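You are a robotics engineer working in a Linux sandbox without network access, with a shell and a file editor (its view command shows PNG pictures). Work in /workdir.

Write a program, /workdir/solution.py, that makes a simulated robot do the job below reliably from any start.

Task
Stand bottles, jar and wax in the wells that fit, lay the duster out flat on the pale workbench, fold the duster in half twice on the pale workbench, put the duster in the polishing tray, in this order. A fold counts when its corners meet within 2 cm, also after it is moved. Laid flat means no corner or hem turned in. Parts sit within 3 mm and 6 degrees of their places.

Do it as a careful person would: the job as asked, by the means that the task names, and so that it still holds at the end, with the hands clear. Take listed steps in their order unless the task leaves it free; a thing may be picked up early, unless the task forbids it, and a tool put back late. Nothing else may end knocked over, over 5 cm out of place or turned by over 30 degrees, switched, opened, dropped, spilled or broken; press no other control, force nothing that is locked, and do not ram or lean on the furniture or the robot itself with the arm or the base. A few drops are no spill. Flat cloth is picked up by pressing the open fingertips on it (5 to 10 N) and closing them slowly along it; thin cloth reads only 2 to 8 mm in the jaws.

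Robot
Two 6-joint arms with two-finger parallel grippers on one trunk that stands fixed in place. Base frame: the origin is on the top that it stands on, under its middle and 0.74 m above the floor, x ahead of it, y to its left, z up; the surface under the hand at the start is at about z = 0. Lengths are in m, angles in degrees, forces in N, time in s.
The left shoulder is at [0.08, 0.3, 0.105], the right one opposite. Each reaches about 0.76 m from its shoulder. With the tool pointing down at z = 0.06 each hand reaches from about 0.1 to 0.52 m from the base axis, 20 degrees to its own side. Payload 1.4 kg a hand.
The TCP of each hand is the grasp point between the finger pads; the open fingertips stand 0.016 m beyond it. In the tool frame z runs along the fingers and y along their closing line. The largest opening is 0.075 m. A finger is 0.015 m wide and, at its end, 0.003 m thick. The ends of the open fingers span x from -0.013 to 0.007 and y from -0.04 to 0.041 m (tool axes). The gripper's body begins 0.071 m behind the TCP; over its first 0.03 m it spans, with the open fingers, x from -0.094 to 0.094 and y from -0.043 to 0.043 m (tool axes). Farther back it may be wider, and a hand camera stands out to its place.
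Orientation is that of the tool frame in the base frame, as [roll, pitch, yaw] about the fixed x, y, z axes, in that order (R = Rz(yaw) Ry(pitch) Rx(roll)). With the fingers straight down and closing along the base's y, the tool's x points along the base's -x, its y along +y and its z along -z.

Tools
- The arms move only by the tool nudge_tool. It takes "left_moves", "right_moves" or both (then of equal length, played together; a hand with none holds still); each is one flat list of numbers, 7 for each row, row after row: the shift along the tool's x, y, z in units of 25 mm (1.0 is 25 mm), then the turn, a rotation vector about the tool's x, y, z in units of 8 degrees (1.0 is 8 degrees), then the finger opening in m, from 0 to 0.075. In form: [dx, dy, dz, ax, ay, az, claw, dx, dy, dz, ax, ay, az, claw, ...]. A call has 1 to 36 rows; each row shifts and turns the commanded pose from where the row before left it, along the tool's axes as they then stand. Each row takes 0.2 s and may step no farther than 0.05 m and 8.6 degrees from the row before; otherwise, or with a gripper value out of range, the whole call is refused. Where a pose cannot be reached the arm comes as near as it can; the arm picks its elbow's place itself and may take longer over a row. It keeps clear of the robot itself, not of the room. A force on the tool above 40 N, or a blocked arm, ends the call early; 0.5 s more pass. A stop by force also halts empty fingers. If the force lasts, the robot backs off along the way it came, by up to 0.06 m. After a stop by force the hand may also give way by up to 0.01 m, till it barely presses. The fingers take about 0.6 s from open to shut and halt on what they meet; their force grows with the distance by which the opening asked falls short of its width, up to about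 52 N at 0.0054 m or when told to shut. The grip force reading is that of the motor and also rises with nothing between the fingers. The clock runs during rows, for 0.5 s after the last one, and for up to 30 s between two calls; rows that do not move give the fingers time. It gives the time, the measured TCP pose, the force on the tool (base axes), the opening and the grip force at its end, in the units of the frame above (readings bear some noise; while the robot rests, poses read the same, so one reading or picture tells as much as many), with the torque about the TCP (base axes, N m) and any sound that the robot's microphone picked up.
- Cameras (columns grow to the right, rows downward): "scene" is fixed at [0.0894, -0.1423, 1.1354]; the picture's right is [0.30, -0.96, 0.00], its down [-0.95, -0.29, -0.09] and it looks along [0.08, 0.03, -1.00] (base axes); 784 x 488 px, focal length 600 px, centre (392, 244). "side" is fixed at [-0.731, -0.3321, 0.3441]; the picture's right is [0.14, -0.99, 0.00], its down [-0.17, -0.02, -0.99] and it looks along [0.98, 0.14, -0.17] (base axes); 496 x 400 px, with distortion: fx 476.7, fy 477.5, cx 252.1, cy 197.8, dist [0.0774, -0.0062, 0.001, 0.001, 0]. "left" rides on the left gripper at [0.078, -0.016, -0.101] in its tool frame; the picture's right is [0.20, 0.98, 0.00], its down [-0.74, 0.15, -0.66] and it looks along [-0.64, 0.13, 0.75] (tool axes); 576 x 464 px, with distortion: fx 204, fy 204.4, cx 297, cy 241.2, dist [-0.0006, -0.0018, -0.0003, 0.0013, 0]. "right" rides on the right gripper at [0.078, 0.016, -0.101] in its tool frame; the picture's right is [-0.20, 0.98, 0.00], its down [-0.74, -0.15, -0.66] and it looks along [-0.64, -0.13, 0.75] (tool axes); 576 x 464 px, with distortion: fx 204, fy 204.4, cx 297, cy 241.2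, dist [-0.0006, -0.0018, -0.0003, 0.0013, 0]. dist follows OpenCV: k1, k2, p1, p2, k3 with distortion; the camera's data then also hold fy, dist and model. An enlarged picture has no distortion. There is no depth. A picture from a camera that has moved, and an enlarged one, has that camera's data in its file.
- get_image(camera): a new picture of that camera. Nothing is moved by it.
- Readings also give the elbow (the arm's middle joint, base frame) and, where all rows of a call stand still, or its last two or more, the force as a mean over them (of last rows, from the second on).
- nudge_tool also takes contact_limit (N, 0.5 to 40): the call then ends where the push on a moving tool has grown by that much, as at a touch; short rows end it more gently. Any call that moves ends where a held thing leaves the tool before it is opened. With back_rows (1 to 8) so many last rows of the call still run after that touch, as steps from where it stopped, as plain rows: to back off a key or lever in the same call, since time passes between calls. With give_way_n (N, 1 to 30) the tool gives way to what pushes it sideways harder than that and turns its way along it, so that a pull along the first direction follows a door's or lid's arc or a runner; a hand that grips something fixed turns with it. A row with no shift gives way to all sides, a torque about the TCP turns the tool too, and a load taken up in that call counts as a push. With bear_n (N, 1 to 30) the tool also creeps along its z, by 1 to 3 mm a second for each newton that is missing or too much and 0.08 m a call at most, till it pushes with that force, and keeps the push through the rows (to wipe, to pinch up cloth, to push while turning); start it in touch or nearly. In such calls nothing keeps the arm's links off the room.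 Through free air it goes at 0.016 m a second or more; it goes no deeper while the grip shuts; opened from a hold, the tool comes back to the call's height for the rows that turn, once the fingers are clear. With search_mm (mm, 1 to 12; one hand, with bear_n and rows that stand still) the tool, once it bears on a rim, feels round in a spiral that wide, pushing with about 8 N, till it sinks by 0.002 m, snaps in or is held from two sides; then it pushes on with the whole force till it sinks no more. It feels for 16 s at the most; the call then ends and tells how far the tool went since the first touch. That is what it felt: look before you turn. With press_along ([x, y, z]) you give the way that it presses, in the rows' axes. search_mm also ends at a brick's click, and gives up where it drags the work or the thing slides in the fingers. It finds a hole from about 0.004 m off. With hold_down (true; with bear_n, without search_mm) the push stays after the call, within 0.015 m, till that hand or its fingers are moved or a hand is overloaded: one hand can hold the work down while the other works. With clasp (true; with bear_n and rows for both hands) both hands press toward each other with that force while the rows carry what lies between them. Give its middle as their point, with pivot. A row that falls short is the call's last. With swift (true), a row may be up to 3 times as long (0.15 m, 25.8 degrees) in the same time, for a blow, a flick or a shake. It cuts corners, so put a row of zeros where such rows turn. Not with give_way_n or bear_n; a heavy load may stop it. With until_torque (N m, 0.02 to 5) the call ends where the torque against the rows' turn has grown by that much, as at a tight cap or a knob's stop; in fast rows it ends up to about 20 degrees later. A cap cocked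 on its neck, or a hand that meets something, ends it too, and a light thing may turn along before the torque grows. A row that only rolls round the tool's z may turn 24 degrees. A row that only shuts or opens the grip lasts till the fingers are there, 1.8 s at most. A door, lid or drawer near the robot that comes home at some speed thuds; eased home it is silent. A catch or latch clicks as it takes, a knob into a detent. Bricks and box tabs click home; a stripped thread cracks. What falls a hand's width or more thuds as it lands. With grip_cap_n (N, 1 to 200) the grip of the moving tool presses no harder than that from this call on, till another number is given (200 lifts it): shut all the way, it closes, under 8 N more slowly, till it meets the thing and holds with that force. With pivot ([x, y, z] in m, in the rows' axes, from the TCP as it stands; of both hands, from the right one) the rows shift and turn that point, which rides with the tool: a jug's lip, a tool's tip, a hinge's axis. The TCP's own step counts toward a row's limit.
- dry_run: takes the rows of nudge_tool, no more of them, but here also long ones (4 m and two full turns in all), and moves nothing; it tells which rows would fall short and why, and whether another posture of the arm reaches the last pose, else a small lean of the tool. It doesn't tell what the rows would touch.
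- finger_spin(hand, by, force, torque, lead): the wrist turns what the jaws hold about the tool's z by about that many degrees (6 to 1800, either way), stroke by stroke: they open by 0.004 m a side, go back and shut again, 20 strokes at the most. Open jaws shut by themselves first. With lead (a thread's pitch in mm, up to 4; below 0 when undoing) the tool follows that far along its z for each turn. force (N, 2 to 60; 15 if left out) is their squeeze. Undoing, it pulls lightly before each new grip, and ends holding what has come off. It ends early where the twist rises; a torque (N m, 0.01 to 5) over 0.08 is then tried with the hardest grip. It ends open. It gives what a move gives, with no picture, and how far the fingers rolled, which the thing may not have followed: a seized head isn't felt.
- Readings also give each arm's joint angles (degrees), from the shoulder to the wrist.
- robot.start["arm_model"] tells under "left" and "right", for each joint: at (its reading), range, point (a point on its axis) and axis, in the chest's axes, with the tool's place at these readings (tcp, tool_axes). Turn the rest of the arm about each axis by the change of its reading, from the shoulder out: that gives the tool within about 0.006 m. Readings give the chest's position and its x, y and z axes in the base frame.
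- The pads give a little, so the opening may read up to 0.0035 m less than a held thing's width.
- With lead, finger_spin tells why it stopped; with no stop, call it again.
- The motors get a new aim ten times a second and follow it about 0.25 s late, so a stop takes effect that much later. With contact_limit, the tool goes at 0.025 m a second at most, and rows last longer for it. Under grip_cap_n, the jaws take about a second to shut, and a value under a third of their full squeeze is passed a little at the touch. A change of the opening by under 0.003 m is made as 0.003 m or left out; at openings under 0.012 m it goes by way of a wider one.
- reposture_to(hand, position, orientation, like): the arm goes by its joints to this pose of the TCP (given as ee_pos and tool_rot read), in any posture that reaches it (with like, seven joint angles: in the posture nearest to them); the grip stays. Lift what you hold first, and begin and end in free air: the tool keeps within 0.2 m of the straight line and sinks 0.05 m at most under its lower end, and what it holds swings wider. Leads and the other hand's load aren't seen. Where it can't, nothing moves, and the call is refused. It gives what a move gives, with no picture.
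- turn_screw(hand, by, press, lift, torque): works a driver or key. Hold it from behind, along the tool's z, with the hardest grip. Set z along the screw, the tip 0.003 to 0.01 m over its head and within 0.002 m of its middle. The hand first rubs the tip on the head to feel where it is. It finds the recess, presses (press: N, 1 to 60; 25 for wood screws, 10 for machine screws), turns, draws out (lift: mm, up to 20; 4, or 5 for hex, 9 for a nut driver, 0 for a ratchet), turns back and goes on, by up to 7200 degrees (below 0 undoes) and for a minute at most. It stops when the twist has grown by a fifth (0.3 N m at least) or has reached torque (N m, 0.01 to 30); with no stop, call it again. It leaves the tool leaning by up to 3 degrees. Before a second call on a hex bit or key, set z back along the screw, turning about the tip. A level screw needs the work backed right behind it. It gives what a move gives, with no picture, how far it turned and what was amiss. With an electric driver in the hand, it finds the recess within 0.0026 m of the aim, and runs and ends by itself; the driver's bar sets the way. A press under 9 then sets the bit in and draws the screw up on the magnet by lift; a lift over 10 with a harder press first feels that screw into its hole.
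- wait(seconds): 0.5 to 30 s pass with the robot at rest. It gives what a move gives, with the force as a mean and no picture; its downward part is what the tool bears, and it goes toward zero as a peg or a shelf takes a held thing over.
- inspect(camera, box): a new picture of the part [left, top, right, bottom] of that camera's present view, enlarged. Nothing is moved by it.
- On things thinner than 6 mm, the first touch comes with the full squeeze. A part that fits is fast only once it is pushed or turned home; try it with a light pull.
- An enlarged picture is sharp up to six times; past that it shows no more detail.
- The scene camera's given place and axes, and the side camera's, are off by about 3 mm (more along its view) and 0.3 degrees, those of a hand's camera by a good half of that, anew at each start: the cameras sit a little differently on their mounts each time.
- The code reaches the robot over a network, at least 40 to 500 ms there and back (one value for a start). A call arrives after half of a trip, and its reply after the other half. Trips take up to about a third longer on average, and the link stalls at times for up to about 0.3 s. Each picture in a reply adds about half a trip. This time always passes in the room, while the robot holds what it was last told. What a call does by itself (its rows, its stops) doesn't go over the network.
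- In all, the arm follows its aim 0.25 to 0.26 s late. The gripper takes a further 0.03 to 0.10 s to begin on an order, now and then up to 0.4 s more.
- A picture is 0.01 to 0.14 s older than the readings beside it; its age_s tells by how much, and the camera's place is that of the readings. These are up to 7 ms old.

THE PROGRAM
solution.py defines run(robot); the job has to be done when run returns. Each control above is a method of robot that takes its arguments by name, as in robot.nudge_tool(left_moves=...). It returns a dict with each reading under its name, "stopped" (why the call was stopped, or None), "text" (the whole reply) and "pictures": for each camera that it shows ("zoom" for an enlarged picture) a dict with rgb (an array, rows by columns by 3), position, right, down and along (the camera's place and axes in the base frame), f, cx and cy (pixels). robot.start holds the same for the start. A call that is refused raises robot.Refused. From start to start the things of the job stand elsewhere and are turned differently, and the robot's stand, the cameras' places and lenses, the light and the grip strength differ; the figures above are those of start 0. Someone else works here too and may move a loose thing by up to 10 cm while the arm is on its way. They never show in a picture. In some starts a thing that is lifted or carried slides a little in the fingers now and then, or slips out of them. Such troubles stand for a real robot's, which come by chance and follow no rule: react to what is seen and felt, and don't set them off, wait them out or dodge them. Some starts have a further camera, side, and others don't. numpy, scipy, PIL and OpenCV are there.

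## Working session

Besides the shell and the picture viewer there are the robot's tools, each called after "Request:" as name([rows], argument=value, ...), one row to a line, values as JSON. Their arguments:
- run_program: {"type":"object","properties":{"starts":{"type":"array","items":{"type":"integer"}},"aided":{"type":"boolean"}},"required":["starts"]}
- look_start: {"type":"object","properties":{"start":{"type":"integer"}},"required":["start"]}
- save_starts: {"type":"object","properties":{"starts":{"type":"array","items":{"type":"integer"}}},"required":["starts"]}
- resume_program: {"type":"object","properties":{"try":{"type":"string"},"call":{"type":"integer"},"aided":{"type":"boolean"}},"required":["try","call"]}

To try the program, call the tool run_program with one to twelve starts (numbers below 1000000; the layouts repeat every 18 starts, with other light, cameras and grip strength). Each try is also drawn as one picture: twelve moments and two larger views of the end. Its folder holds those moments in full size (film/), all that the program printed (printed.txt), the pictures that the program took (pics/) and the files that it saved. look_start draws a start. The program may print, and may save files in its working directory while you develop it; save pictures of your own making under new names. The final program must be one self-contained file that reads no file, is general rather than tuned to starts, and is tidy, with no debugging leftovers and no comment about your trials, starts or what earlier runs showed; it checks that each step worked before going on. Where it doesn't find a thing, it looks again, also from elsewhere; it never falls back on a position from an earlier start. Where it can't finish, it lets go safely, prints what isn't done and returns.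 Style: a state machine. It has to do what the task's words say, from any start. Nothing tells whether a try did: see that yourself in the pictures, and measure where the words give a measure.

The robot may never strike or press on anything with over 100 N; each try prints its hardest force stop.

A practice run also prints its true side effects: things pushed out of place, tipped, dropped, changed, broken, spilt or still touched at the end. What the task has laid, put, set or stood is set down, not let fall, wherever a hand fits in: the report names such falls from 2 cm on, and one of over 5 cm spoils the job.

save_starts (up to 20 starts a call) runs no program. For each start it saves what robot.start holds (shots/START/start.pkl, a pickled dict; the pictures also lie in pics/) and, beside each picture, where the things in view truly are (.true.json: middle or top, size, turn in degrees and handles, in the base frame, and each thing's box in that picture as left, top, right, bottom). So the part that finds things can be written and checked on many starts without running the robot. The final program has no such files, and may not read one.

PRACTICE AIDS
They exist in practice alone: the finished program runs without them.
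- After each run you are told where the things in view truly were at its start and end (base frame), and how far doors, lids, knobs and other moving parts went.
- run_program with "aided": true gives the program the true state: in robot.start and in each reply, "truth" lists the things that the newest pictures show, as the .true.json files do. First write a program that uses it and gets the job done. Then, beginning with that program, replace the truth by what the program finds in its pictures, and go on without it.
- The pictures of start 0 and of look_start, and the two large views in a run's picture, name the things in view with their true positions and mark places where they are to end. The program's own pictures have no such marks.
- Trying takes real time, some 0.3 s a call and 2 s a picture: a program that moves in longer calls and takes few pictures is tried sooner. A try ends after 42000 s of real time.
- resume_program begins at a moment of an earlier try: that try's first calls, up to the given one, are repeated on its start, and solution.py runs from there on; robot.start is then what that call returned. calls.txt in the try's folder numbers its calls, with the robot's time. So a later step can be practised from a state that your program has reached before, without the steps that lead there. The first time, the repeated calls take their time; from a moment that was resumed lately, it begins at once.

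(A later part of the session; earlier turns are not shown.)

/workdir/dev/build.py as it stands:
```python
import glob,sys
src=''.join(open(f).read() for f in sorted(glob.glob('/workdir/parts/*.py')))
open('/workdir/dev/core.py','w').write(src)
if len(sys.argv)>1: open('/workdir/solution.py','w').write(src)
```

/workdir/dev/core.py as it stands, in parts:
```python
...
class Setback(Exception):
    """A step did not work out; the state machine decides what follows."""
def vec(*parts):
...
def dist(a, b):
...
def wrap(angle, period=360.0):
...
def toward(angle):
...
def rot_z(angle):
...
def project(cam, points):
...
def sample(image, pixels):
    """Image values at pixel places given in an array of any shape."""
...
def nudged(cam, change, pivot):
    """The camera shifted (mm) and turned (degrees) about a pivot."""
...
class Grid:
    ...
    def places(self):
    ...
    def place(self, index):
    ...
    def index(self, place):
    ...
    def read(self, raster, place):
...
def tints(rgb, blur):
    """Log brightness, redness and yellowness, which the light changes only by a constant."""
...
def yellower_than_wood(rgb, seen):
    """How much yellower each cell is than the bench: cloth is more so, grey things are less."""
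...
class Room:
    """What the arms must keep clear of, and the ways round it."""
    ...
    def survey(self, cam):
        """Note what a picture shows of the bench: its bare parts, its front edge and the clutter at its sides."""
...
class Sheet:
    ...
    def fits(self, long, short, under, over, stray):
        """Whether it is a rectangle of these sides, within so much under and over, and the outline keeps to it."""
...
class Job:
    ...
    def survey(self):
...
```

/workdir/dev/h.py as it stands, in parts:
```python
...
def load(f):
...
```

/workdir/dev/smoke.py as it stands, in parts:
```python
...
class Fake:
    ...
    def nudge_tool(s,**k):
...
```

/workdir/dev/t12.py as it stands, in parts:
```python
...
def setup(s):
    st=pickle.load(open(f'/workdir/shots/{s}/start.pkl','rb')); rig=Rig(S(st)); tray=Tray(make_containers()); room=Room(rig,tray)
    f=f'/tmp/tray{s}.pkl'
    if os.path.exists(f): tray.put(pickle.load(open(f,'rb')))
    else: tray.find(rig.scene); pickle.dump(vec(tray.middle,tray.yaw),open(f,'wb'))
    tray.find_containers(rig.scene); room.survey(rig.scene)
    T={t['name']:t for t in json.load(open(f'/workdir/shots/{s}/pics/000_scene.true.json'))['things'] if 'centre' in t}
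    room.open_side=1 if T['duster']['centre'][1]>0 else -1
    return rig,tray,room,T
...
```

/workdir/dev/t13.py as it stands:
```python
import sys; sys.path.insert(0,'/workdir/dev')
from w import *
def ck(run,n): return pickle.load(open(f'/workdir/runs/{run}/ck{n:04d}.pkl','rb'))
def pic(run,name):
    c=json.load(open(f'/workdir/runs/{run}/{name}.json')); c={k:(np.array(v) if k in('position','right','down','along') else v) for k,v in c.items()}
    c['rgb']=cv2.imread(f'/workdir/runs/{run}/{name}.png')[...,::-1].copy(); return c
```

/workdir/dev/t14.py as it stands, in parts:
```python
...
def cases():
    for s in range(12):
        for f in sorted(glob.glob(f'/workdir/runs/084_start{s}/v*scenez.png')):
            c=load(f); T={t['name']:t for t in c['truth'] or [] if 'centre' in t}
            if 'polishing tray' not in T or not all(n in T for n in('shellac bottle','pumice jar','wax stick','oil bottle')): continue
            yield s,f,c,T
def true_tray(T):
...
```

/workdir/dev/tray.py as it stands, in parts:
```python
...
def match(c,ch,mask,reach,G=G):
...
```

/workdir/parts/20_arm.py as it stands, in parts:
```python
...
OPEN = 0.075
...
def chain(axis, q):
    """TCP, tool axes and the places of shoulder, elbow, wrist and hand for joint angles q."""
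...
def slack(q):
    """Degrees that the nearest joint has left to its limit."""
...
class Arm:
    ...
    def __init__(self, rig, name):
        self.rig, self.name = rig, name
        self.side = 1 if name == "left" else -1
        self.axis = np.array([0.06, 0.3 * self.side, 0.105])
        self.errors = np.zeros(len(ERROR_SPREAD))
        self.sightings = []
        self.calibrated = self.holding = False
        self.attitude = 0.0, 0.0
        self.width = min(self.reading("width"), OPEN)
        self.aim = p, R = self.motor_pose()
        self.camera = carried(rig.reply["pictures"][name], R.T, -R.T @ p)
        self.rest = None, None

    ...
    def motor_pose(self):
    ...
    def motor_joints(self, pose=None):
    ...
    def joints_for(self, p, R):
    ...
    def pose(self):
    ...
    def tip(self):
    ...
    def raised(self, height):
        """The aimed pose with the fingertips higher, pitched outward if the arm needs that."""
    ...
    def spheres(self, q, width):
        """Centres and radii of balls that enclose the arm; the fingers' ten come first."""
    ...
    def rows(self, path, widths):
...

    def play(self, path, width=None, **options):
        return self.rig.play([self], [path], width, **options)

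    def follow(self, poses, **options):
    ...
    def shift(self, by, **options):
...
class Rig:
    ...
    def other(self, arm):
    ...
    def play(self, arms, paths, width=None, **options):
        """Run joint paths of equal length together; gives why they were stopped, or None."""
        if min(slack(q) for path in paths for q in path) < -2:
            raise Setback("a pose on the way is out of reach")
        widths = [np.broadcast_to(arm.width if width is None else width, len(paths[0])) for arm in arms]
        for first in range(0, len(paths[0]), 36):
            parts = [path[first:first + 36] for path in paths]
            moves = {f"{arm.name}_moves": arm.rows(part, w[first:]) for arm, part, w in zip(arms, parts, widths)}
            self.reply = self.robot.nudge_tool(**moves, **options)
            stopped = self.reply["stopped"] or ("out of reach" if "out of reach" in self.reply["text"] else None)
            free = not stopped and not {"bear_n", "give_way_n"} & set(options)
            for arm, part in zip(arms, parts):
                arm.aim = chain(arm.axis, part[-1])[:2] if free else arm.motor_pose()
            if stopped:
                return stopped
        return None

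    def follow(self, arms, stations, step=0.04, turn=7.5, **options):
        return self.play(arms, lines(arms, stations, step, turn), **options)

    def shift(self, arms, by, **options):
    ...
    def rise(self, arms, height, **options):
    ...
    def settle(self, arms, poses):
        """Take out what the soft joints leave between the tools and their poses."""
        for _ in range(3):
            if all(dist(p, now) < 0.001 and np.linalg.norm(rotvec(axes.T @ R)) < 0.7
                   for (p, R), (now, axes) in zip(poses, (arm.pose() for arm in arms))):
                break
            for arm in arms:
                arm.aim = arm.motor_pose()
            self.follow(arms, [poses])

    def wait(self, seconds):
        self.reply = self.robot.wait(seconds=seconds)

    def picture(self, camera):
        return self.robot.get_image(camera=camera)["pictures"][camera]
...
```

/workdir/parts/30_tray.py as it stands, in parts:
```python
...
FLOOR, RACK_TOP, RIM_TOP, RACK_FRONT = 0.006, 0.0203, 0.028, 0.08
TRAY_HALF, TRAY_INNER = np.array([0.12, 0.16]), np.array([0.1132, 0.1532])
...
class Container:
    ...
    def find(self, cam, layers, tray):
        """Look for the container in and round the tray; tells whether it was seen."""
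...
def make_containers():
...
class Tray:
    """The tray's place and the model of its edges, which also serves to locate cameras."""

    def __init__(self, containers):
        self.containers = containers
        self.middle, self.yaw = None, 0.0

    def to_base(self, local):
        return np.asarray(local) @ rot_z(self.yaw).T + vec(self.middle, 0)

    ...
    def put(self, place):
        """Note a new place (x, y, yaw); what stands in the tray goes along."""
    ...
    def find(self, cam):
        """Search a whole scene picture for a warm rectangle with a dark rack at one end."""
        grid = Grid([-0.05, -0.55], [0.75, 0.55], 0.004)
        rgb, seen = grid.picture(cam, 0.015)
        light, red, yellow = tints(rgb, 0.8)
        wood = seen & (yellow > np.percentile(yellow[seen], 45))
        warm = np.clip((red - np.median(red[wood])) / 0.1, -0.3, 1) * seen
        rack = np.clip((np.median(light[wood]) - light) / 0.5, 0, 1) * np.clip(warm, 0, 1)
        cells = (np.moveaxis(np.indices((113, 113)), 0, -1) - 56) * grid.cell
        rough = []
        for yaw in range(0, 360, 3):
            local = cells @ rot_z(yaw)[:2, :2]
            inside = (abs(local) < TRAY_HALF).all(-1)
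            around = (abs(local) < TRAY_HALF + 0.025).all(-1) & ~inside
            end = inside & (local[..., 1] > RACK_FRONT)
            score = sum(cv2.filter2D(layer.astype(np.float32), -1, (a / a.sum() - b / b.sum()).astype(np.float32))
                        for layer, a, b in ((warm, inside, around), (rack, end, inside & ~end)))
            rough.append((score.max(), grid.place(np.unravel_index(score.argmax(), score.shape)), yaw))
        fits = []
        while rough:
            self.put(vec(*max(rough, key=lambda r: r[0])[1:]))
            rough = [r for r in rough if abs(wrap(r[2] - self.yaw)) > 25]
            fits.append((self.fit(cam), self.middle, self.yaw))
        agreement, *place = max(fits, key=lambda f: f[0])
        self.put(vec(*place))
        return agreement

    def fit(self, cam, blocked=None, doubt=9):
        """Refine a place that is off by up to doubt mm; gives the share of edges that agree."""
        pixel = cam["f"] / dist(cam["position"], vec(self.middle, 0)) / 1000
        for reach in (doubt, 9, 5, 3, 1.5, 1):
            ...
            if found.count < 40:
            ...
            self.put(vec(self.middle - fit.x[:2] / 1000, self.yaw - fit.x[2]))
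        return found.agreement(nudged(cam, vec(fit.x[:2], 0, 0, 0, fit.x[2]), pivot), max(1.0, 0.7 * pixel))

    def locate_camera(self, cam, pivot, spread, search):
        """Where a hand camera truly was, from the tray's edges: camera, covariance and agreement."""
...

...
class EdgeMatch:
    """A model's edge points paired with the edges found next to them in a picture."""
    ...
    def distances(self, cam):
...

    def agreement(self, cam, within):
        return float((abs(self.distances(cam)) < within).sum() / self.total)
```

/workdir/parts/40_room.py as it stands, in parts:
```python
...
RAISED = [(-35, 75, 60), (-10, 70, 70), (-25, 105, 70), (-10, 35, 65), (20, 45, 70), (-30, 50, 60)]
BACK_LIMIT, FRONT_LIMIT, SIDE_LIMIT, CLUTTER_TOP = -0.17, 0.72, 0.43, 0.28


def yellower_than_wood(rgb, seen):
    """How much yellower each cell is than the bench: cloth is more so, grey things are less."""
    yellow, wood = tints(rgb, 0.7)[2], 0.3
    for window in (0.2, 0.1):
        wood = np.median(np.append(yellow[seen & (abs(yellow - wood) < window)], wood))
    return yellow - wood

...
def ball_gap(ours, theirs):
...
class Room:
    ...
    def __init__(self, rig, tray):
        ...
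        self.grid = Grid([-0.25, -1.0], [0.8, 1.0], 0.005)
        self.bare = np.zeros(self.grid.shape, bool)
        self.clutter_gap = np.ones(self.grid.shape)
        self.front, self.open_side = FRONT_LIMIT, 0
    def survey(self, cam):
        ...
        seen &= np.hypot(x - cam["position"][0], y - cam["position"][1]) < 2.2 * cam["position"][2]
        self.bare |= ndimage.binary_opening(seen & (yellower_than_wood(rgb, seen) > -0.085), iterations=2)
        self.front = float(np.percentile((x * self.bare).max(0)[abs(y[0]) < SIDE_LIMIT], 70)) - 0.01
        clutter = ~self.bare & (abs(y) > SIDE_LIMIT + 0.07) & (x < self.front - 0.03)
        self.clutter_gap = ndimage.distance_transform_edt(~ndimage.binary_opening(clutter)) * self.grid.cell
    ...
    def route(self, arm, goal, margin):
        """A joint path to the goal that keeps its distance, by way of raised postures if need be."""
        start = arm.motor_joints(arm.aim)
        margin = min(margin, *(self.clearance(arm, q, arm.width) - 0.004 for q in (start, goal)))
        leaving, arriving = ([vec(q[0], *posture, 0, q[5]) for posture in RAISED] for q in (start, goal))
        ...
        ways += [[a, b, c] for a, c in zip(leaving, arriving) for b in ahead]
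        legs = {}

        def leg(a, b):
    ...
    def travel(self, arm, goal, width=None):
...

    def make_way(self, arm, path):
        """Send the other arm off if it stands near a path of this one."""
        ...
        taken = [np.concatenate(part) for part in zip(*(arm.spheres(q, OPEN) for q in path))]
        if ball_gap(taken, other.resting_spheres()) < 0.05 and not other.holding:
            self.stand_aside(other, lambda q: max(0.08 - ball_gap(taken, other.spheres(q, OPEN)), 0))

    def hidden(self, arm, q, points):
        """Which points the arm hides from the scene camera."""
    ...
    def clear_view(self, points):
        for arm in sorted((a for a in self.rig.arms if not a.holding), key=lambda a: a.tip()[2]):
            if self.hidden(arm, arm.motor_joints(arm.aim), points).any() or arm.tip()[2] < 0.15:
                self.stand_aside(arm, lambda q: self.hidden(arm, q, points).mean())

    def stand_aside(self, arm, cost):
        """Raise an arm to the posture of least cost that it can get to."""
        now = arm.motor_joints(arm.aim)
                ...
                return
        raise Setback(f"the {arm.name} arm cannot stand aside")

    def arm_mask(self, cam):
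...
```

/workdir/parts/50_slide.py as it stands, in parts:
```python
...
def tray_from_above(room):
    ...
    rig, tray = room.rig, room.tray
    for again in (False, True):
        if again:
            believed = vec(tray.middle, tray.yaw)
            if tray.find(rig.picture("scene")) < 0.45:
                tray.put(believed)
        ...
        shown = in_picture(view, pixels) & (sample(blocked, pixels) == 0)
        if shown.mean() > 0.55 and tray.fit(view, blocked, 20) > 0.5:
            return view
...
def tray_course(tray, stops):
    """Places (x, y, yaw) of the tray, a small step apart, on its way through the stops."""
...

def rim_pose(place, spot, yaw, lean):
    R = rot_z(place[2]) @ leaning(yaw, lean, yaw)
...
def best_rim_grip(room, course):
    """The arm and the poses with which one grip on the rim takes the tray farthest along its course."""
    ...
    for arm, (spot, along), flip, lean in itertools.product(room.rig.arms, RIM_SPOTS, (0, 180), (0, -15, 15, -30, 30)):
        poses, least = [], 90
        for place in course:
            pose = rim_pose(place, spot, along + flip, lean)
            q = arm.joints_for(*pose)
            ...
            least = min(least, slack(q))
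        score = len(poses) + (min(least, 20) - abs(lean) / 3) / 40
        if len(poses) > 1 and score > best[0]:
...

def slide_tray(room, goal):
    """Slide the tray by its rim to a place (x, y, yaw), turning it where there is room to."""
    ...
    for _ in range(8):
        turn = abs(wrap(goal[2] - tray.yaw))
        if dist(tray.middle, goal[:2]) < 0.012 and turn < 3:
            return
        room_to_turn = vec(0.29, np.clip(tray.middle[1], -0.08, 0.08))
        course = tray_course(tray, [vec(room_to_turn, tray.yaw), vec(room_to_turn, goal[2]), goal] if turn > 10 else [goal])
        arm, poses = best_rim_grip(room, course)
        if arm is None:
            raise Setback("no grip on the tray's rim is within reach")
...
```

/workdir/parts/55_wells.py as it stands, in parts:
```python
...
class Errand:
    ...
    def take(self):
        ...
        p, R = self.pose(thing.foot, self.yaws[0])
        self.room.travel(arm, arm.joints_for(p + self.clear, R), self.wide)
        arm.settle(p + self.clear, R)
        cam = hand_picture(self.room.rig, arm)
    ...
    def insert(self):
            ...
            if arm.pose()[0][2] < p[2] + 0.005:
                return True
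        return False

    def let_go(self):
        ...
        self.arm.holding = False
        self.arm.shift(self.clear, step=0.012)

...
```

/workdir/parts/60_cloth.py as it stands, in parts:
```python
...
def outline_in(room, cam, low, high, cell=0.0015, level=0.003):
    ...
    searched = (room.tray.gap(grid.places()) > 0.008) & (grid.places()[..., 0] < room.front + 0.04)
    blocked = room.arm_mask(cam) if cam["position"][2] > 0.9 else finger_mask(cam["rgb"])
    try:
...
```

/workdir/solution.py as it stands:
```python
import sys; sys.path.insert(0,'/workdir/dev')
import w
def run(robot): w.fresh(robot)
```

```bash
cd /workdir && sed -n 1,45p dev/f2.py; grep -n -A22 "def fold_pick" dev/ex.py; grep -n -A10 "def strip_mid" dev/ex.py
```

```text
"""fold-2 building blocks under trial"""
from ex import *
LAYER=0.0009
def push_cloth(H,start,goal,reach=0.105,slant=-27,force=5):
    """start, goal: (x,y,heading) of the cloth"""
    rig,arms=H.rig,H.rig.arms
    count=int(max(dist(start[:2],goal[:2])/0.008,abs(goal[2]-start[2])/3,3))
    course=[start+(goal-start)*k/count for k in range(count+1)]
    ends=sorted((1,-1),key=lambda k:-k*toward(start[2]+slant)[1])
    def plan(a,k,turn):
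        for lean in (0,8,-8,16,-16):
            P=[Pinch(a,c[:2]+k*(reach+0.003*min(i/3,1))*toward(c[2]+slant),c[2]+turn,lean,0.06) for i,c in enumerate(course)]
            if all(slack(q)>3 and H.room.clearance(a,q,w,touching=True,others=False)>0.004 for p in P[::3]+P[-1:] for q,w in p.postures()[:2]): return P
    opts=[[P for turn in(0,90,-90,45,-45,180) if (P:=plan(a,k,turn))] for a,k in zip(arms,ends)]
    for both in itertools.product(*opts):
        if min(H.gap([P[i].postures()[1][0] for P in both],0.06) for i in(0,count//2,-1))>0.028: break
    else: raise Setback('no way to push')
    first=[P[0] for P in both]; print('push',[(int(p.yaw),p.lean) for p in first])
    for p in first: H.room.travel(p.arm,p.postures()[0][0],0.06)
    rig.follow(arms,[[p.pose(0.025) for p in first]],step=0.02); rig.settle(arms,[p.pose(0.025) for p in first]); rig.follow(arms,[[p.pose(0.008) for p in first]],step=0.008)
    rig.play(arms,[[a.joints_for(*p.pose(0.008)) for p in [P[0]]*9+P+[P[-1]]*2] for a,P in zip(arms,both)],bear_n=force)
    rig.shift(arms,0.04*UP,step=0.02)
def corner_in_view(cam,corner,inward,along):
    """the corner of the cloth near the expected one"""
    steps=np.arange(-0.035,0.05,0.0005); warm=sum(tints(cam['rgb'],0.8)[1:])
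    for _ in range(3):
        places=corner+steps[:,None,None]*inward+steps[:,None]*along
        v=sample(warm,project(cam,np.dstack([places,np.full(places.shape[:2],0.002)])))
        wood=np.median(np.concatenate([v[:20].ravel(),v[:,:20].ravel()])); cloth=np.median(v[-50:,-50:])
        m=v>(wood+cloth)/2; band=(steps>0.008)&(steps<0.028)
        s,t=(steps[-1]-np.median(k.sum(0))*0.0005 for k in(m[:,band],m.T[:,band]))
        corner=corner+s*inward+t*along
    return corner,cloth-wood
class Edge(Pinch):
    def __init__(s,arm,corner,inward,along,inset,yaw,lean,depth):
        w=depth+0.007; s.corner,s.inward,s.along,s.inset,s.depth=corner,inward,along,inset,depth
        super().__init__(arm,corner+(inset+0.007)*along+(depth-w/2)*inward,yaw,lean,w,inward*w/2)
        s.p=s.p+0.008*np.sin(np.radians(abs(lean)))*UP
    def at(s,width,roll,z):
        R=rot(np.cross(vec(s.inward,0),UP)*roll)@s.R
        return vec(s.spot+s.inward*(s.width-width)/2,z)-R@FINGERTIP,R
    def moved(s,corner): return Edge(s.arm,corner,s.inward,s.along,s.inset,s.yaw,s.lean,s.depth)
    def heights(s):
        p,R=s.arm.pose(); tip=p+R@FINGERTIP; d=R[:,1]*np.sign(R[:2,1]@s.inward)*s.arm.reading('width')/2
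        return (tip-d)[2],(tip+d)[2]
81:def fold_pick(x,ends,inset=0.015,w=0.05):
82-    d=unit(ends[0]-ends[1]); sp=[x.o.on_check_line(e+k*inset*d,k*d) for e,k in zip(ends,(-1,1))]
83-    turn=wrap(heading(sp[0]-sp[1])-90)
84-    P=x.H.together(*[list(x.H.pinches(a,p,turn-a.side*90,w)) for a,p in zip(x.A,sp)])
85-    return Pair(P,turn,0.03)
86-def strip_mid(x):
87-    q=[t.place for t in x.o.corners()]; k=int(dist(q[0],q[1])<dist(q[1],q[2]))
88-    return sorted([(q[k]+q[k+1])/2,(q[k+2]+q[(k+3)%4])/2],key=lambda p:-p[1])
86:def strip_mid(x):
87-    q=[t.place for t in x.o.corners()]; k=int(dist(q[0],q[1])<dist(q[1],q[2]))
88-    return sorted([(q[k]+q[k+1])/2,(q[k+2]+q[(k+3)%4])/2],key=lambda p:-p[1])
```

```bash
cd /workdir && sed -n 45,62p dev/f2.py; cat runs/083_start9/printed.txt | cut -c1-200 | grep -v grant | head -50; python3 dev/mv.py 083_start9 'z*' 5 0.7
```

```text
        return (tip-d)[2],(tip+d)[2]
def edge_grips(H,corners,inward,insets,depth):
    along=unit(corners[1]-corners[0]); opts=[]
    for a,c,k,inset in zip(H.rig.arms,corners,(1,-1),insets):
        G=[Edge(a,c,inward,k*along,inset,wrap(heading(inward)+s),lean,depth) for s in(90,-90) for lean in range(-40,41,5)]
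        opts.append([g for g in G if g.R[:2,2]@(k*along)>-0.01 and all(slack(q)>3 and H.room.clearance(a,q,w,touching=True,others=False)>0.004 for q,w in g.postures())])
    for flip in(1,-1):
        both=H.together(*[[g for g in G if flip*a.side*np.sign(g.yaw)<0 and abs(g.lean)<=35] for a,G in zip(H.rig.arms,opts)])
        if both: return both
    raise Setback('no edge grips')
def press(H,G,widths,rolls,force):
    arms=[g.arm for g in G]; widths=np.array(widths); rolls=np.array(rolls)
    down=unit(sum(g.R.T@-UP for g in G)).tolist()
    for _ in range(4):
        z=[(lambda p,R:(p+R@FINGERTIP)[2])(*a.aimed()) for a in arms]
        paths=[[g.arm.joints_for(*g.at(w,r,z[i])) for w,r in zip(widths,rolls[:,i])] for i,g in enumerate(G)]
        if not H.rig.play(arms,paths,widths,bear_n=force,press_along=down): break
        k=abs(widths-np.mean([a.reading('width') for a in arms])).argmin(); widths,rolls=widths[k:],rolls[k:]
969 0 [[409,-153,1],[411,206,1],[411,205,6],[410,-145,1]] 0.5 0.50 
lean 0
976 over [0.0746, 0.0198] [[0,0,0],[0,0,0],[0,0,0],[0,0,0]]
981 ruck [0.0454, 0.0198] [[12,19,0],[13,-18,0],[14,-17,0],[11,17,0]]
985 ruck [0.04, 0.0198] [[23,39,0],[24,-39,0],[24,-38,0],[21,37,0]]
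990 shut [0.0038, 0.0198] [[26,48,0],[25,-43,0],[26,-42,0],[24,47,0]]
lean 0
999 over [0.0035, 0.0746] [[25,51,0],[31,-57,0],[32,-57,-2],[22,51,1]]
1004 ruck [0.0035, 0.0458] [[17,50,0],[23,-59,0],[23,-58,-1],[13,50,1]]
1008 ruck [0.0035, 0.0406] [[3,49,0],[11,-62,0],[12,-61,-1],[1,49,1]]
1013 shut [0.0035, 0.009] [[3,48,0],[11,-62,0],[12,-61,-1],[0,49,1]]
CK 1013  t=1795
1016 hang [0.0035, 0.0074] [[405,24,26],[402,24,27],[405,35,29],[402,24,39]]
1018 laid [0.0035, 0.0074] [[412,142,1],[413,145,1],[411,148,9],[412,128,1]]
CK 1018  t=1807
1023 2 [[412,142,1],[413,145,1],[411,148,9],[412,128,1]] 0.26 0.25 
[3, 10, 13, 8, 17, 21] 0.021
1024 packet [0.0304, 0.0304] [[412,142,1],[413,145,1],[411,148,9],[412,128,1]]
CK 1024  t=1817
lean 6
1033 hem [0.0032, 0.0304] [[-10,20,0],[-8,16,0],[-5,11,0],[-8,20,0]]
lean 0
1047 hem [0.0032, 0.0022] [[5,6,0],[6,4,0],[7,1,0],[4,10,0]]
CK 1047  t=1849
1049 drag [0.0032, 0.0022] [[10,-98,0],[11,-101,0],[12,-101,0],[9,-94,0]]
1055 3 [[420,42,1],[422,43,1],[421,45,9],[419,32,1]] 0.25 0.24 
[2, 8, 10, 8, 11, 15] 0.021
1056 packet [0.0298, 0.0294] [[420,42,1],[422,43,1],[421,45,9],[419,32,1]]
21
```

View /workdir/view/m.png

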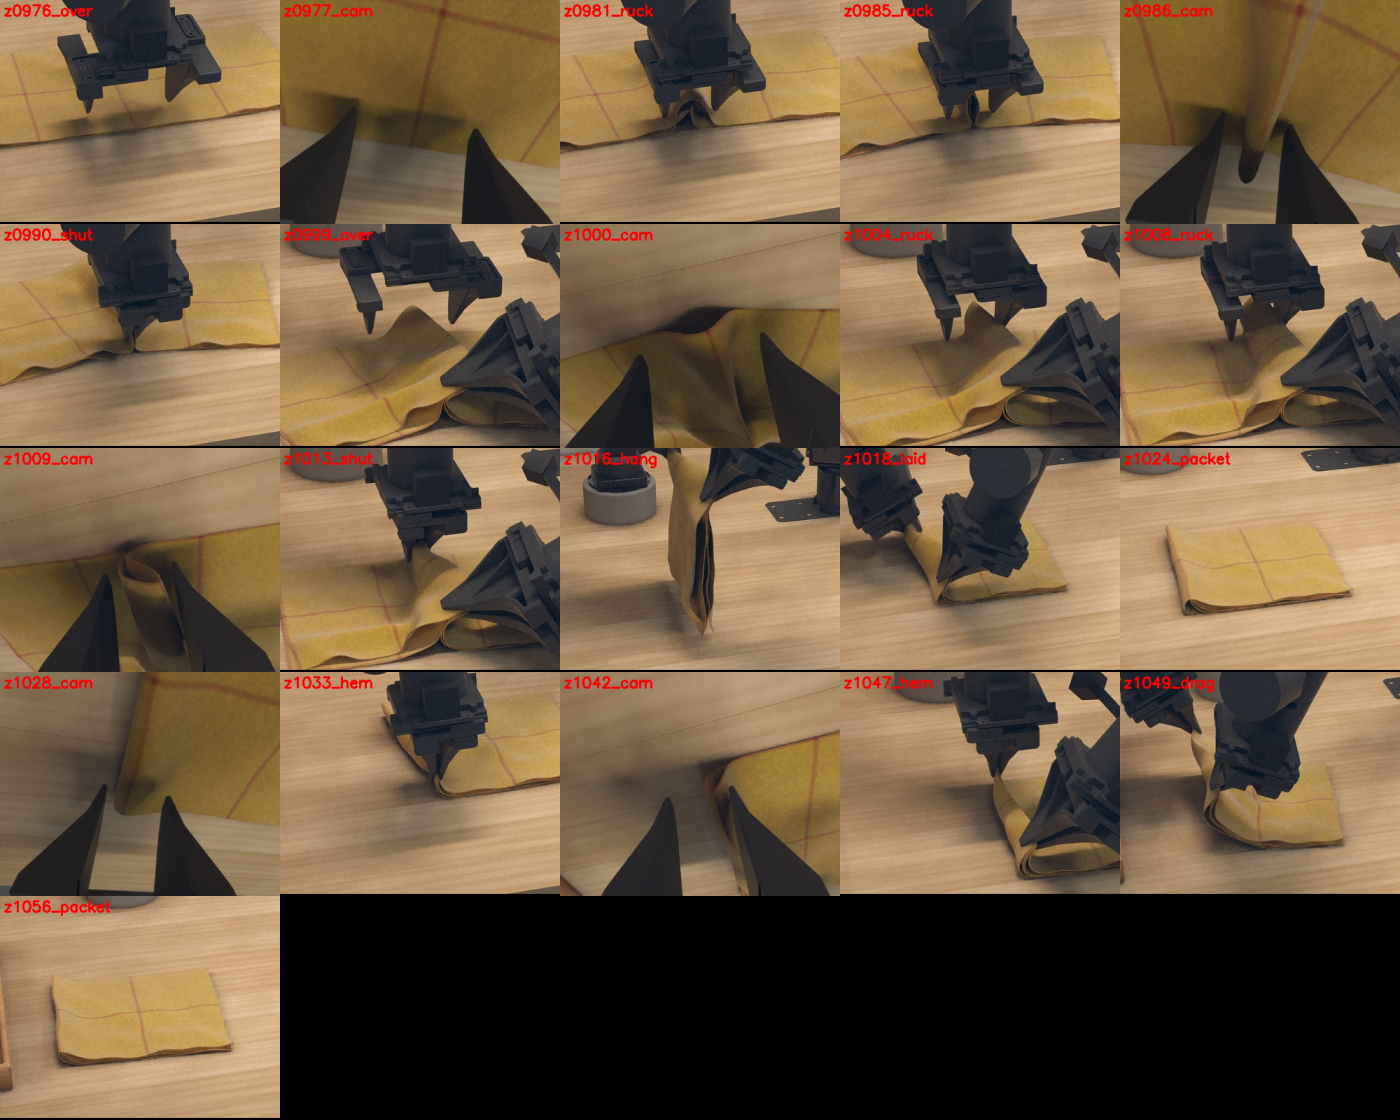

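```bash
cd /workdir && cp -r parts parts_old8 && grep -h "sank\|left the tool\|as was asked" runs/084_start*/log.txt | sed -E 's/^[0-9]+ +//; s/[-0-9.]+/N/g' | sort | uniq -c | sort -rn | head -6 | cut -c1-300
cat > /tmp/a.py <<'E'
from t13 import *
for s in (5,7,1,9):
    job,name,n,tr=ck(f'084_start{s}',4); room=Room(job.rig,job.tray); out=[]
    for f in sorted(glob.glob(f'/workdir/runs/084_start{s}/v*.png'))[:22]:
        c=load(f); r=Room(job.rig,job.tray); r.survey(c); out.append('%.2f'%r.front)
        if s in(5,7) and 'scene.' in f:
            rgb,seen=r.grid.picture(c); l=tints(rgb,0.7)[0]; y=yellower_than_wood(rgb,seen); x=r.grid.places()[...,0]; m=abs(r.grid.places()[...,1])<0.4
            print([(round(a,2),round(float(np.median(l[seen&m&(abs(x-a)<0.01)])),2),round(float(np.median(y[seen&m&(abs(x-a)<0.01)])),2)) for a in (0.3,0.45,0.55,0.58,0.65,0.7)])
    print(s,*out)
E
dev/py /tmp/a.py
```

```text
     43 ! stopped in row N (left hand): the force on the tool changed by as much as was asked; the commanded pose now lies on the row's line, as far along as the tool got
     12 ! stopped in row N (right hand): the force on the tool changed by as much as was asked; the commanded pose now lies on the row's line, as far along as the tool got
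      8 ! the left tool went since the first touch: [N, N, N] | stopped in row N (left hand): it sank and bears again, or is held from two sides; the commanded pose is now the measured one
      5 ! the right tool went since the first touch: [N, N, N] | stopped in row N (right hand): it sank and bears again, or is held from two sides; the commanded pose is now the measured one
      3 ! stopped in row N (left hand): the held thing left the tool; the commanded pose is now the measured one
[(0.3, 4.9, -0.02), (0.45, 4.86, 0.01), (0.55, 4.46, -0.14), (0.58, 4.43, -0.15), (0.65, 4.52, -0.17), (0.7, 4.43, -0.2)]
5 0.50 0.50 0.50 0.50 0.49 0.49 0.50 0.49 0.37 0.47 0.48 0.78 0.49 0.49 0.49 0.49 0.49 0.49 0.48 0.49 0.50 0.51
[(0.3, 5.0, 0.02), (0.45, 4.91, -0.02), (0.55, 5.03, 0.0), (0.58, 5.15, 0.01), (0.65, 4.73, -0.12), (0.7, 4.68, -0.14)]
7 0.60 0.60 0.60 0.59 0.64 0.59 0.55 0.57 0.57 0.44 0.59 0.58 0.60 0.70 0.78 0.58 0.57 0.55 0.60 0.60 0.57 0.58
1 0.45 0.45 0.45 0.45 0.47 0.45 0.45 0.44 0.47 0.44 0.37 0.44 0.45 0.44 0.45 0.45 0.44 0.46 0.45 0.44 0.44 0.44
9 0.56 0.49 0.49 0.57 0.57 0.55 0.53 0.56 0.55 0.55 0.50 0.44 0.45 0.37 0.51 0.44 0.56 0.56 0.30 0.55 0.52 0.60
```

```bash
cd /workdir && cat > /tmp/ed.py <<'E'
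import re
def sub(f,a,b,n=1):
    p='/workdir/parts/'+f; t=open(p).read(); assert t.count(a)>=1,(f,a); assert n==0 or t.count(a)==n,(f,a,t.count(a)); open(p,'w').write(t.replace(a,b))
def between(f,a,b,new):
    p='/workdir/parts/'+f; t=open(p).read(); i=t.index(a); j=t.index(b,i+1) if b else len(t); open(p,'w').write(t[:i]+new+t[j:])
E
cp /tmp/ed.py dev/ed.py; cat > /tmp/e.py <<'E'
from ed import *
# ---- arm
sub('20_arm.py','self.calibrated = self.holding = False','self.calibrated = self.holding = self.fell_short = False')
sub('20_arm.py','''    def play(self, path, width=None, **options):
        return self.rig.play([self]''','''    def note_aim(self, path, options):
        """Keep track of the commanded pose, which a stop or a press leaves off the path's end."""
        text, (now, axes) = self.rig.reply["text"], self.motor_pose()
        p, R = chain(self.axis, path[-1])[:2]
        if "the measured one" in text:
            p, R = now, axes
        elif self.rig.reply["stopped"] or "search_mm" in options:
            p, R = now, min((chain(self.axis, q) for q in path), key=lambda pose: dist(pose[0], now))[1]
        elif "bear_n" in options:
            p = vec(p[:2], now[2])
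        self.aim, self.fell_short = (p, R), f"{self.name} hand out of reach" in text and dist(p, now) > 0.015

    def play(self, path, width=None, **options):
        return self.rig.play([self]''')
between('20_arm.py','        if min(slack(q) for path in paths','    def follow(self, arms','''        if any(min(map(slack, path)) < min(slack(arm.motor_joints(arm.aim)), 0) - 2 for arm, path in zip(arms, paths)):
            raise Setback("a pose on the way is out of reach")
        widths = [np.broadcast_to(arm.width if width is None else width, len(paths[0])) for arm in arms]
        for first in range(0, len(paths[0]), 36):
            parts = [path[first:first + 36] for path in paths]
            moves = {f"{arm.name}_moves": arm.rows(part, w[first:]) for arm, part, w in zip(arms, parts, widths)}
            self.reply = self.robot.nudge_tool(**moves, **options)
            for arm, part in zip(arms, parts):
                arm.note_aim(part, options)
            if self.reply["stopped"]:
                return self.reply["stopped"]
        return "a hand fell short of its pose" if any(arm.fell_short for arm in arms) else None

''')
sub('20_arm.py','''
    def wait(self, seconds):
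        self.reply = self.robot.wait(seconds=seconds)
''','')
sub('20_arm.py','''            for arm in arms:
                arm.aim = arm.motor_pose()
            self.follow(arms, [poses])''','''            for arm in arms:
                arm.aim = arm.motor_pose()
            if self.follow(arms, [poses]):
                break''')
# ---- tray
between('30_tray.py','        return found.agreement(nudged(cam, vec(fit.x[:2]','    def locate_camera','''        return self.agreement(cam, blocked, pixel)

    def agreement(self, cam, blocked, pixel):
        """The share of edges that show where they should, along the worse of the tray's axes; 0 if the rack doesn't."""
        light = tints(cam["rgb"], 1)[0]
        rack, floor = (np.median(sample(light, project(cam, self.to_base(
            [vec(x, y, z) for x in np.linspace(-0.1, 0.1, 21) for y in ys]))))
            for ys, z in (((0.087, 0.147), RACK_TOP), ((-0.087, -0.145), FLOOR)))
        edges = self.edges(cam["position"])
        lengthwise = abs(edges[1] @ rot_z(self.yaw))[:, 0] > 0.7
        matches = [EdgeMatch(cam, [part[group] for part in edges], max(4 * pixel, 2), blocked) for group in (lengthwise, ~lengthwise)]
        return min(match.agreement(cam, max(1.0, 2 * pixel), 0.15) for match in matches) * (floor - rack > 0.12)

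''')
sub('30_tray.py','''    def agreement(self, cam, within):
        return float((abs(self.distances(cam)) < within).sum() / self.total)''','''    def agreement(self, cam, within, weight=0.0):
        return float(((abs(self.distances(cam)) < within) & (self.weight > weight)).sum() / max(self.total, 1))''')
sub('30_tray.py','gives the share of edges that agree."""','gives how well the picture agrees."""')
# ---- room
sub('40_room.py','''def yellower_than_wood(rgb, seen):
    """How much yellower each cell is than the bench: cloth is more so, grey things are less."""
    yellow, wood = tints(rgb, 0.7)[2], 0.3
    for window in (0.2, 0.1):
        wood = np.median(np.append(yellow[seen & (abs(yellow - wood) < window)], wood))''','''def yellower_than_wood(rgb, bench):
    """How much yellower each cell is than the wood among the bench's cells: cloth is more so, grey things are less."""
    yellow, wood = tints(rgb, 0.7)[2], 0.3
    for window in (0.2, 0.1):
        wood = np.median(np.append(yellow[bench & (abs(yellow - wood) < window)], wood))''')
sub('40_room.py','''        self.bare |= ndimage.binary_opening(seen & (yellower_than_wood(rgb, seen) > -0.085), iterations=2)
''','''        bench = seen & (self.bare if self.bare.any() else x < 0.45)
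        if bench.sum() < 1000:
            return
        self.bare |= ndimage.binary_opening(seen & (yellower_than_wood(rgb, bench) > -0.085), iterations=2)
''')
sub('40_room.py','''        start = arm.motor_joints(arm.aim)
        margin''','''        if not arm.fell_short:
            arm.aim = arm.motor_pose()
        start = arm.motor_joints(arm.aim)
        margin''')
sub('40_room.py','''        legs = {}
''','''        ways += [[arm.joints_for(*arm.raised(0.06)), *way] for way in ways[:25]]
        legs = {}
''')
sub('40_room.py','''        for arm in sorted((a for a in self.rig.arms if not a.holding), key=lambda a: a.tip()[2]):
            if self.hidden(arm, arm.motor_joints(arm.aim), points).any() or arm.tip()[2] < 0.15:
                self.stand_aside(arm, lambda q: self.hidden(arm, q, points).mean())
''','''        """Take the arms out of the scene camera's view of the points; one that is hemmed in waits for the other."""
        waiting = sorted(self.rig.arms, key=lambda arm: arm.tip()[2])
        for arm in waiting:
            if self.hidden(arm, arm.motor_joints(arm.aim), points).any() or arm.tip()[2] < 0.15:
                if not self.stand_aside(arm, lambda q: self.hidden(arm, q, points).mean()) and len(waiting) == 2:
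                    self.make_way(arm, [arm.motor_joints()], 0.1)
                    waiting.append(arm)
''')
sub('40_room.py','''    def make_way(self, arm, path):''','''    def make_way(self, arm, path, gap=0.05):''')
sub('40_room.py','''< 0.05 and not other.holding:
            self.stand_aside(other, lambda q: max(0.08 - ball_gap(taken, other.spheres(q, OPEN)), 0))''','''< gap and not other.holding:
            self.stand_aside(other, lambda q: max(gap + 0.03 - ball_gap(taken, other.spheres(q, OPEN)), 0))''')
sub('40_room.py','''least cost that it can get to."""''','''least cost that it can get to; tells whether there was one."""''')
sub('40_room.py','''                return
        raise Setback(f"the {arm.name} arm cannot stand aside")''','''                return True
        return False''')
# ---- slide
sub('50_slide.py','''    for again in (False, True):
        if again:
            believed = vec(tray.middle, tray.yaw)
            if tray.find(rig.picture("scene")) < 0.45:''','''    for again in (False, True):
        if again:
            believed = vec(tray.middle, tray.yaw)
            if tray.find(rig.picture("scene")) < 0.25:''')
sub('50_slide.py','tray.fit(view, blocked, 20) > 0.5:','tray.fit(view, blocked, 20) > (0.3 if again else 0.48):')
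sub('50_slide.py','''        room_to_turn = vec(0.29, np.clip(tray.middle[1], -0.08, 0.08))
        course = tray_course(tray, [vec(room_to_turn, tray.yaw), vec(room_to_turn, goal[2]), goal] if turn > 10 else [goal])
        arm, poses = best_rim_grip(room, course)
''','''        course = free_course(tray, goal)
        arm, poses = best_rim_grip(room, course)
''')
sub('50_slide.py','''        turn = abs(wrap(goal[2] - tray.yaw))
        if dist(tray.middle, goal[:2]) < 0.012 and turn < 3:''','''        if dist(tray.middle, goal[:2]) < within and abs(wrap(goal[2] - tray.yaw)) < 300 * within:''')
sub('50_slide.py','def slide_tray(room, goal):','def slide_tray(room, goal, within=0.012):')
sub('50_slide.py','''def rim_pose(''','''def free_course(tray, goal):
    """The most direct course to the goal on which the tray clears the robot's feet."""
    feet = np.array([vec(0.1, side * y) for side in (1, -1) for y in np.linspace(0.2, 0.4, 9)]
                    + [0.05 * toward(angle) for angle in range(-90, 91, 30)])

    def gap(place):
        return np.linalg.norm(np.maximum(abs((feet - place[:2]) @ rot_z(place[2])[:2, :2]) - TRAY_HALF, 0), axis=1).min()

    out, back = (vec(max(place[0], 0.29), np.clip(place[1], -0.08, 0.08)) for place in (tray.middle, goal))
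    for stops in ([], [vec(out, tray.yaw)], [vec(back, goal[2])], [vec(out, tray.yaw), vec(back, goal[2])]):
        course = tray_course(tray, [*stops, goal])
        straight_at_sides = all(abs(place[1]) < 0.2 or abs(wrap(place[2] - 90, 180)) < 10 for place in course[3:])
        if straight_at_sides and min(map(gap, course)) > min(gap(course[0]), gap(goal), 0.02) - 0.004:
            break
    return course


def rim_pose(''')
sub('50_slide.py','''        poses, least = [], 90
''','''        poses, least = [], 90
        cramped = max(0.03 - np.linalg.norm(tray.cloth - spot, axis=1).min(), 0)
''')
sub('50_slide.py','score = len(poses) + (min(least, 20) - abs(lean) / 3) / 40','score = len(poses) * (1 - 30 * cramped) + (min(least, 20) - abs(lean) / 3) / 40')
sub('30_tray.py','''        self.middle, self.yaw = None, 0.0
''','''        self.middle, self.yaw = None, 0.0
        self.cloth = np.ones((1, 2))
''')
sub('30_tray.py','''"""The tray's place and the model of its edges, which also serves to locate cameras."""''','''"""The tray's place, the outline of cloth in it, and the model of its edges, which also serves to locate cameras."""''')
# ---- wells
sub('55_wells.py','''        self.room.travel(arm, arm.joints_for(p + self.clear, R), self.wide)
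''','''        self.room.make_way(arm, [arm.joints_for(*self.pose(foot + z, yaw)) for foot, yaw in self.course() for z in (0, self.clear)])
        self.room.travel(arm, arm.joints_for(p + self.clear, R), self.wide)
''')
sub('55_wells.py','self.arm.shift(self.clear, step=0.012)','self.room.rig.rise([self.arm], self.clear[2])')
E
dev/py /tmp/e.py && python3 dev/build.py && cat > /tmp/a.py <<'E'
from t14 import *
for s in range(12):
    job,name,n,tr=ck(f'084_start{s}',4); r=Room(job.rig,job.tray); out=[]
    for f in sorted(glob.glob(f'/workdir/runs/084_start{s}/v*.png'))[:22]:
        r.survey(load(f)); out.append('%.3f'%r.front)
    print(s,out[0],out[-1],end=' | ')
print()
res=[]
for s in range(36):
    st=pickle.load(open(f'/workdir/shots/{s}/start.pkl','rb')); c=st['pictures']['scene']; tray=Tray(make_containers()); a=tray.find(c)
    T=[t for t in json.load(open(glob.glob(f'/workdir/shots/{s}/**/*scene.true.json',recursive=True)[0]))if t['name']=='polishing tray' and 'centre' in t]
    r=Room(None,tray); r.survey(c)
    res.append('%d:%.2f/%.0f,%.0f f%.3f'%(s,a,1000*dist(tray.middle,T[0]['centre'][:2]),wrap(tray.yaw-T[0]['yaw']),r.front) if T else '%d:?'%s)
print(*res)
res=[]
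for s in range(12):
  for f in sorted(glob.glob(f'/workdir/runs/084_start{s}/v*scene.png'))[1:5]:
    c=load(f); T={t['name']:t for t in c['truth'] or [] if 'centre' in t}
    try: tray=true_tray(T)
    except KeyError: continue
    true=vec(tray.middle,tray.yaw); tray.put(true+[0.05,0.04,10]); a=tray.find(c); res.append('%d:%.2f/%.0f,%.0f'%(s,a,1000*dist(tray.middle,true[:2]),wrap(tray.yaw-true[2])))
print(*res)
E
dev/py /tmp/a.py
```

```text
0 0.680 0.785 | 1 0.455 0.480 | 2 0.555 0.580 | 3 0.595 0.615 | 4 0.545 0.570 | 5 0.500 0.515 | 6 0.550 0.590 | 7 0.600 0.605 | 8 0.555 0.630 | 9 0.555 0.605 | 10 0.555 0.570 | 11 0.555 0.570 | Traceback (most recent call last):
  File "/tmp/a.py", line 11, in <module>
    T=[t for t in json.load(open(glob.glob(f'/workdir/shots/{s}/**/*scene.true.json',recursive=True)[0]))if t['name']=='polishing tray' and 'centre' in t]
                                                                                                            ~^^^^^^^^
TypeError: string indices must be integers, not 'str'
```

```bash
cd /workdir && cat > /tmp/e.py <<'E'
from ed import *
between('40_room.py','        self.bare |= ndimage','        clutter = ~self.bare','''        bare = ndimage.binary_opening(seen & (yellower_than_wood(rgb, bench) > -0.085), iterations=2)
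        overhead = cam["position"][2] > OVERHEAD
        self.overseen |= seen & overhead
        self.bare |= bare & (overhead | ~self.overseen | (abs(y) > SIDE_LIMIT))
        shares = self.bare[:, abs(y[0]) < SIDE_LIMIT].mean(1)
        self.front = float(x[(x[:, 0] > 0.4) & (shares < 0.3) | (x[:, 0] > FRONT_LIMIT), 0][0]) - 0.012
''')
sub('40_room.py','        self.bare = np.zeros(self.grid.shape, bool)\n','        self.bare, self.overseen = np.zeros((2, *self.grid.shape), bool)\n')
sub('40_room.py','BACK_LIMIT, FRONT_LIMIT, SIDE_LIMIT, CLUTTER_TOP = -0.17, 0.72, 0.43, 0.28','BACK_LIMIT, FRONT_LIMIT, SIDE_LIMIT, CLUTTER_TOP, OVERHEAD = -0.17, 0.72, 0.43, 0.28, 0.9')
sub('60_cloth.py','cam["position"][2] > 0.9','cam["position"][2] > OVERHEAD')
E
dev/py /tmp/e.py && python3 dev/build.py && grep -n "true" dev/t12.py | head -3; sed -i "s/for t in json.load(open(glob.glob(f'\/workdir\/shots\/{s}\/\*\*\/\*scene.true.json',recursive=True)\[0\]))if/for t in (lambda j:j if isinstance(j,list) else [v for v in j.values() if isinstance(v,list)][0])(json.load(open(glob.glob(f'\/workdir\/shots\/{s}\/**\/*scene.true.json',recursive=True)[0]))) if/" /tmp/a.py; dev/py /tmp/a.py
```

```text
10:    T={t['name']:t for t in json.load(open(f'/workdir/shots/{s}/pics/000_scene.true.json'))['things'] if 'centre' in t}
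0 0.658 0.713 | 1 0.458 0.458 | 2 0.558 0.558 | 3 0.598 0.598 | 4 0.548 0.548 | 5 0.503 0.503 | 6 0.553 0.553 | 7 0.603 0.603 | 8 0.558 0.558 | 9 0.558 0.558 | 10 0.558 0.558 | 11 0.558 0.558 | 
0:0.79/2,0 f0.658 1:0.83/7,0 f0.458 2:0.80/6,0 f0.558 3:0.49/4,-0 f0.598 4:0.68/9,1 f0.548 5:0.74/1,0 f0.503 6:0.66/1,-0 f0.553 7:0.75/9,0 f0.603 8:0.50/3,1 f0.558 9:0.90/4,-0 f0.558 10:0.75/3,-1 f0.558 11:0.73/5,-0 f0.558 12:0.60/4,0 f0.713 13:0.61/3,1 f0.548 14:0.86/7,-0 f0.568 15:0.63/8,-0 f0.608 16:0.66/8,-1 f0.618 17:0.63/10,-1 f0.598 18:0.71/3,-0 f0.678 19:0.58/5,1 f0.453 20:0.77/9,0 f0.558 21:0.57/7,-0 f0.598 22:0.88/5,0 f0.548 23:0.78/7,0 f0.503 24:0.49/7,-1 f0.553 25:0.91/11,0 f0.593 26:0.49/4,1 f0.558 27:0.69/7,-1 f0.558 28:0.52/2,-0 f0.558 29:0.69/7,0 f0.558 30:0.59/3,-0 f0.713 31:0.68/6,0 f0.558 32:0.69/2,-0 f0.608 33:0.51/4,-0 f0.603 34:0.49/5,-1 f0.603 35:0.69/2,-1 f0.603
0:0.44/58,90 0:0.46/56,-90 1:0.79/6,0 1:0.41/56,0 2:0.74/6,0 2:0.65/6,0 2:0.44/5,0 2:0.34/63,-1 3:0.15/19,40 3:0.27/54,-1 5:0.56/1,0 5:0.29/56,90 6:0.36/52,90 6:0.36/52,90 6:0.37/52,90 6:0.59/0,-0 7:0.32/53,0 7:0.27/54,90 7:0.24/50,-91 8:0.48/55,91 8:0.43/3,-0 8:0.44/2,-0 8:0.45/2,-0 9:0.88/4,-0 9:0.31/60,90 10:0.24/53,-91 10:0.20/31,-114 11:0.55/5,-0 11:0.55/5,-0 11:0.25/184,-179
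```

```bash
cd /workdir && cat > /tmp/a.py <<'E'
from t14 import *
F=Tray.fit
def fit(s,cam,*a):
    b=vec(s.middle,s.yaw); r=F(s,cam,*a)
    if abs(wrap(s.yaw-true[2]))<20: print('   rough',mm(b[:2]-true[:2]),round(wrap(b[2]-true[2])),'->',mm(s.middle-true[:2]),round(wrap(s.yaw-true[2])),round(r,2))
    return r
Tray.fit=fit
for s in (0,6,7,8,10):
  for f in sorted(glob.glob(f'/workdir/runs/084_start{s}/v*scene.png'))[1:3]:
    c=load(f); T={t['name']:t for t in c['truth'] or [] if 'centre' in t}
    try: tray=true_tray(T)
    except KeyError: continue
    true=vec(tray.middle,tray.yaw); print(f[14:]); a=tray.find(c); tray.put(true); F(tray,c); print('   true',round(tray.agreement(c,None,0.53),2))
E
dev/py /tmp/a.py
```

```text
084_start0/v0144_scene.png
   rough [33,1] 0 -> [26,-1] 0 0.0
   true 0.75
084_start0/v0161_scene.png
   rough [41,30] -2 -> [47,34] 0 0.0
   true 0.68
084_start6/v0143_scene.png
   rough [61,-15] 1 -> [58,-14] 0 0.0
   true 0.54
084_start6/v0159_scene.png
   rough [61,-19] -2 -> [58,-14] 0 0.0
   true 0.56
084_start7/v0129_scene.png
   rough [-52,-5] -1 -> [-53,-6] 0 0.32
   true 0.55
084_start7/v0144_scene.png
   rough [-60,-10] -3 -> [-60,-12] 0 0.0
   true 0.67
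084_start8/v0118_scene.png
   rough [0,1] 0 -> [2,0] 1 0.47
   true 0.45
084_start8/v0150_scene.png
   rough [0,1] -1 -> [3,0] 0 0.43
   true 0.44
084_start10/v0185_scene.png
   rough [-62,-235] 0 -> [-61,-238] -1 0.0
   true 0.57
084_start10/v0200_scene.png
   rough [-49,1] 0 -> [-51,-1] 0 0.0
   true 0.52
```

```bash
cd /workdir && cat > /tmp/e.py <<'E'
from ed import *
sub('30_tray.py','''            self.put(vec(*max(rough, key=lambda r: r[0])[1:]))
            rough = [r for r in rough if abs(wrap(r[2] - self.yaw)) > 25]
            fits.append((self.fit(cam), self.middle, self.yaw))
''','''            _, middle, yaw = max(rough, key=lambda r: r[0])
            rough = [r for r in rough if abs(wrap(r[2] - yaw)) > 25]
            for rack_hidden in (0, 0.02, 0.04, 0.06):
                self.put(vec(middle + rack_hidden * toward(yaw + 90), yaw))
                fits.append((self.fit(cam, doubt=14), self.middle, self.yaw))
''')
E
dev/py /tmp/e.py && python3 dev/build.py && cat > /tmp/a.py <<'E'
from t14 import *
res=[]; t0=time.time()
for s in range(12):
  for f in sorted(glob.glob(f'/workdir/runs/084_start{s}/v*scene.png'))[0:4]:
    c=load(f); T={t['name']:t for t in c['truth'] or [] if 'centre' in t}
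    try: tray=true_tray(T)
    except KeyError: continue
    true=vec(tray.middle,tray.yaw); tray.put(true+[0.05,0.04,10]); a=tray.find(c); res.append('%d:%.2f/%.0f,%.0f'%(s,a,1000*dist(tray.middle,true[:2]),wrap(tray.yaw-true[2]))+(f[-15:-10] if dist(tray.middle,true[:2])>.013 else ''))
print(*res,(time.time()-t0)/len(res))
E
dev/py /tmp/a.py
```

```text
0:0.80/2,0 0:0.77/1,-0 0:0.57/1,-0 1:0.82/7,0 1:0.77/6,0 1:0.77/7,-0 2:0.79/6,0 2:0.72/6,0 2:0.66/6,0 2:0.48/6,0 3:0.54/4,-0 3:0.58/4,-0 3:0.68/5,-0 4:0.68/9,1 5:0.75/1,0 5:0.56/1,0 5:0.37/46,90v0216 6:0.68/1,-0 6:0.52/0,-0 6:0.55/0,-0 6:0.55/0,-0 7:0.75/9,0 7:0.60/7,-0 7:0.60/9,0 7:0.63/8,0 8:0.50/3,1 8:0.46/2,1 8:0.48/3,-0 8:0.45/2,-0 9:0.86/4,-0 9:0.93/4,-0 9:0.91/4,0 10:0.72/3,-1 10:0.25/67,-157v0185 10:0.45/4,0 11:0.72/5,-0 11:0.58/5,-0 11:0.59/5,-0 11:0.29/13,2v0158 4.695559886785654
```

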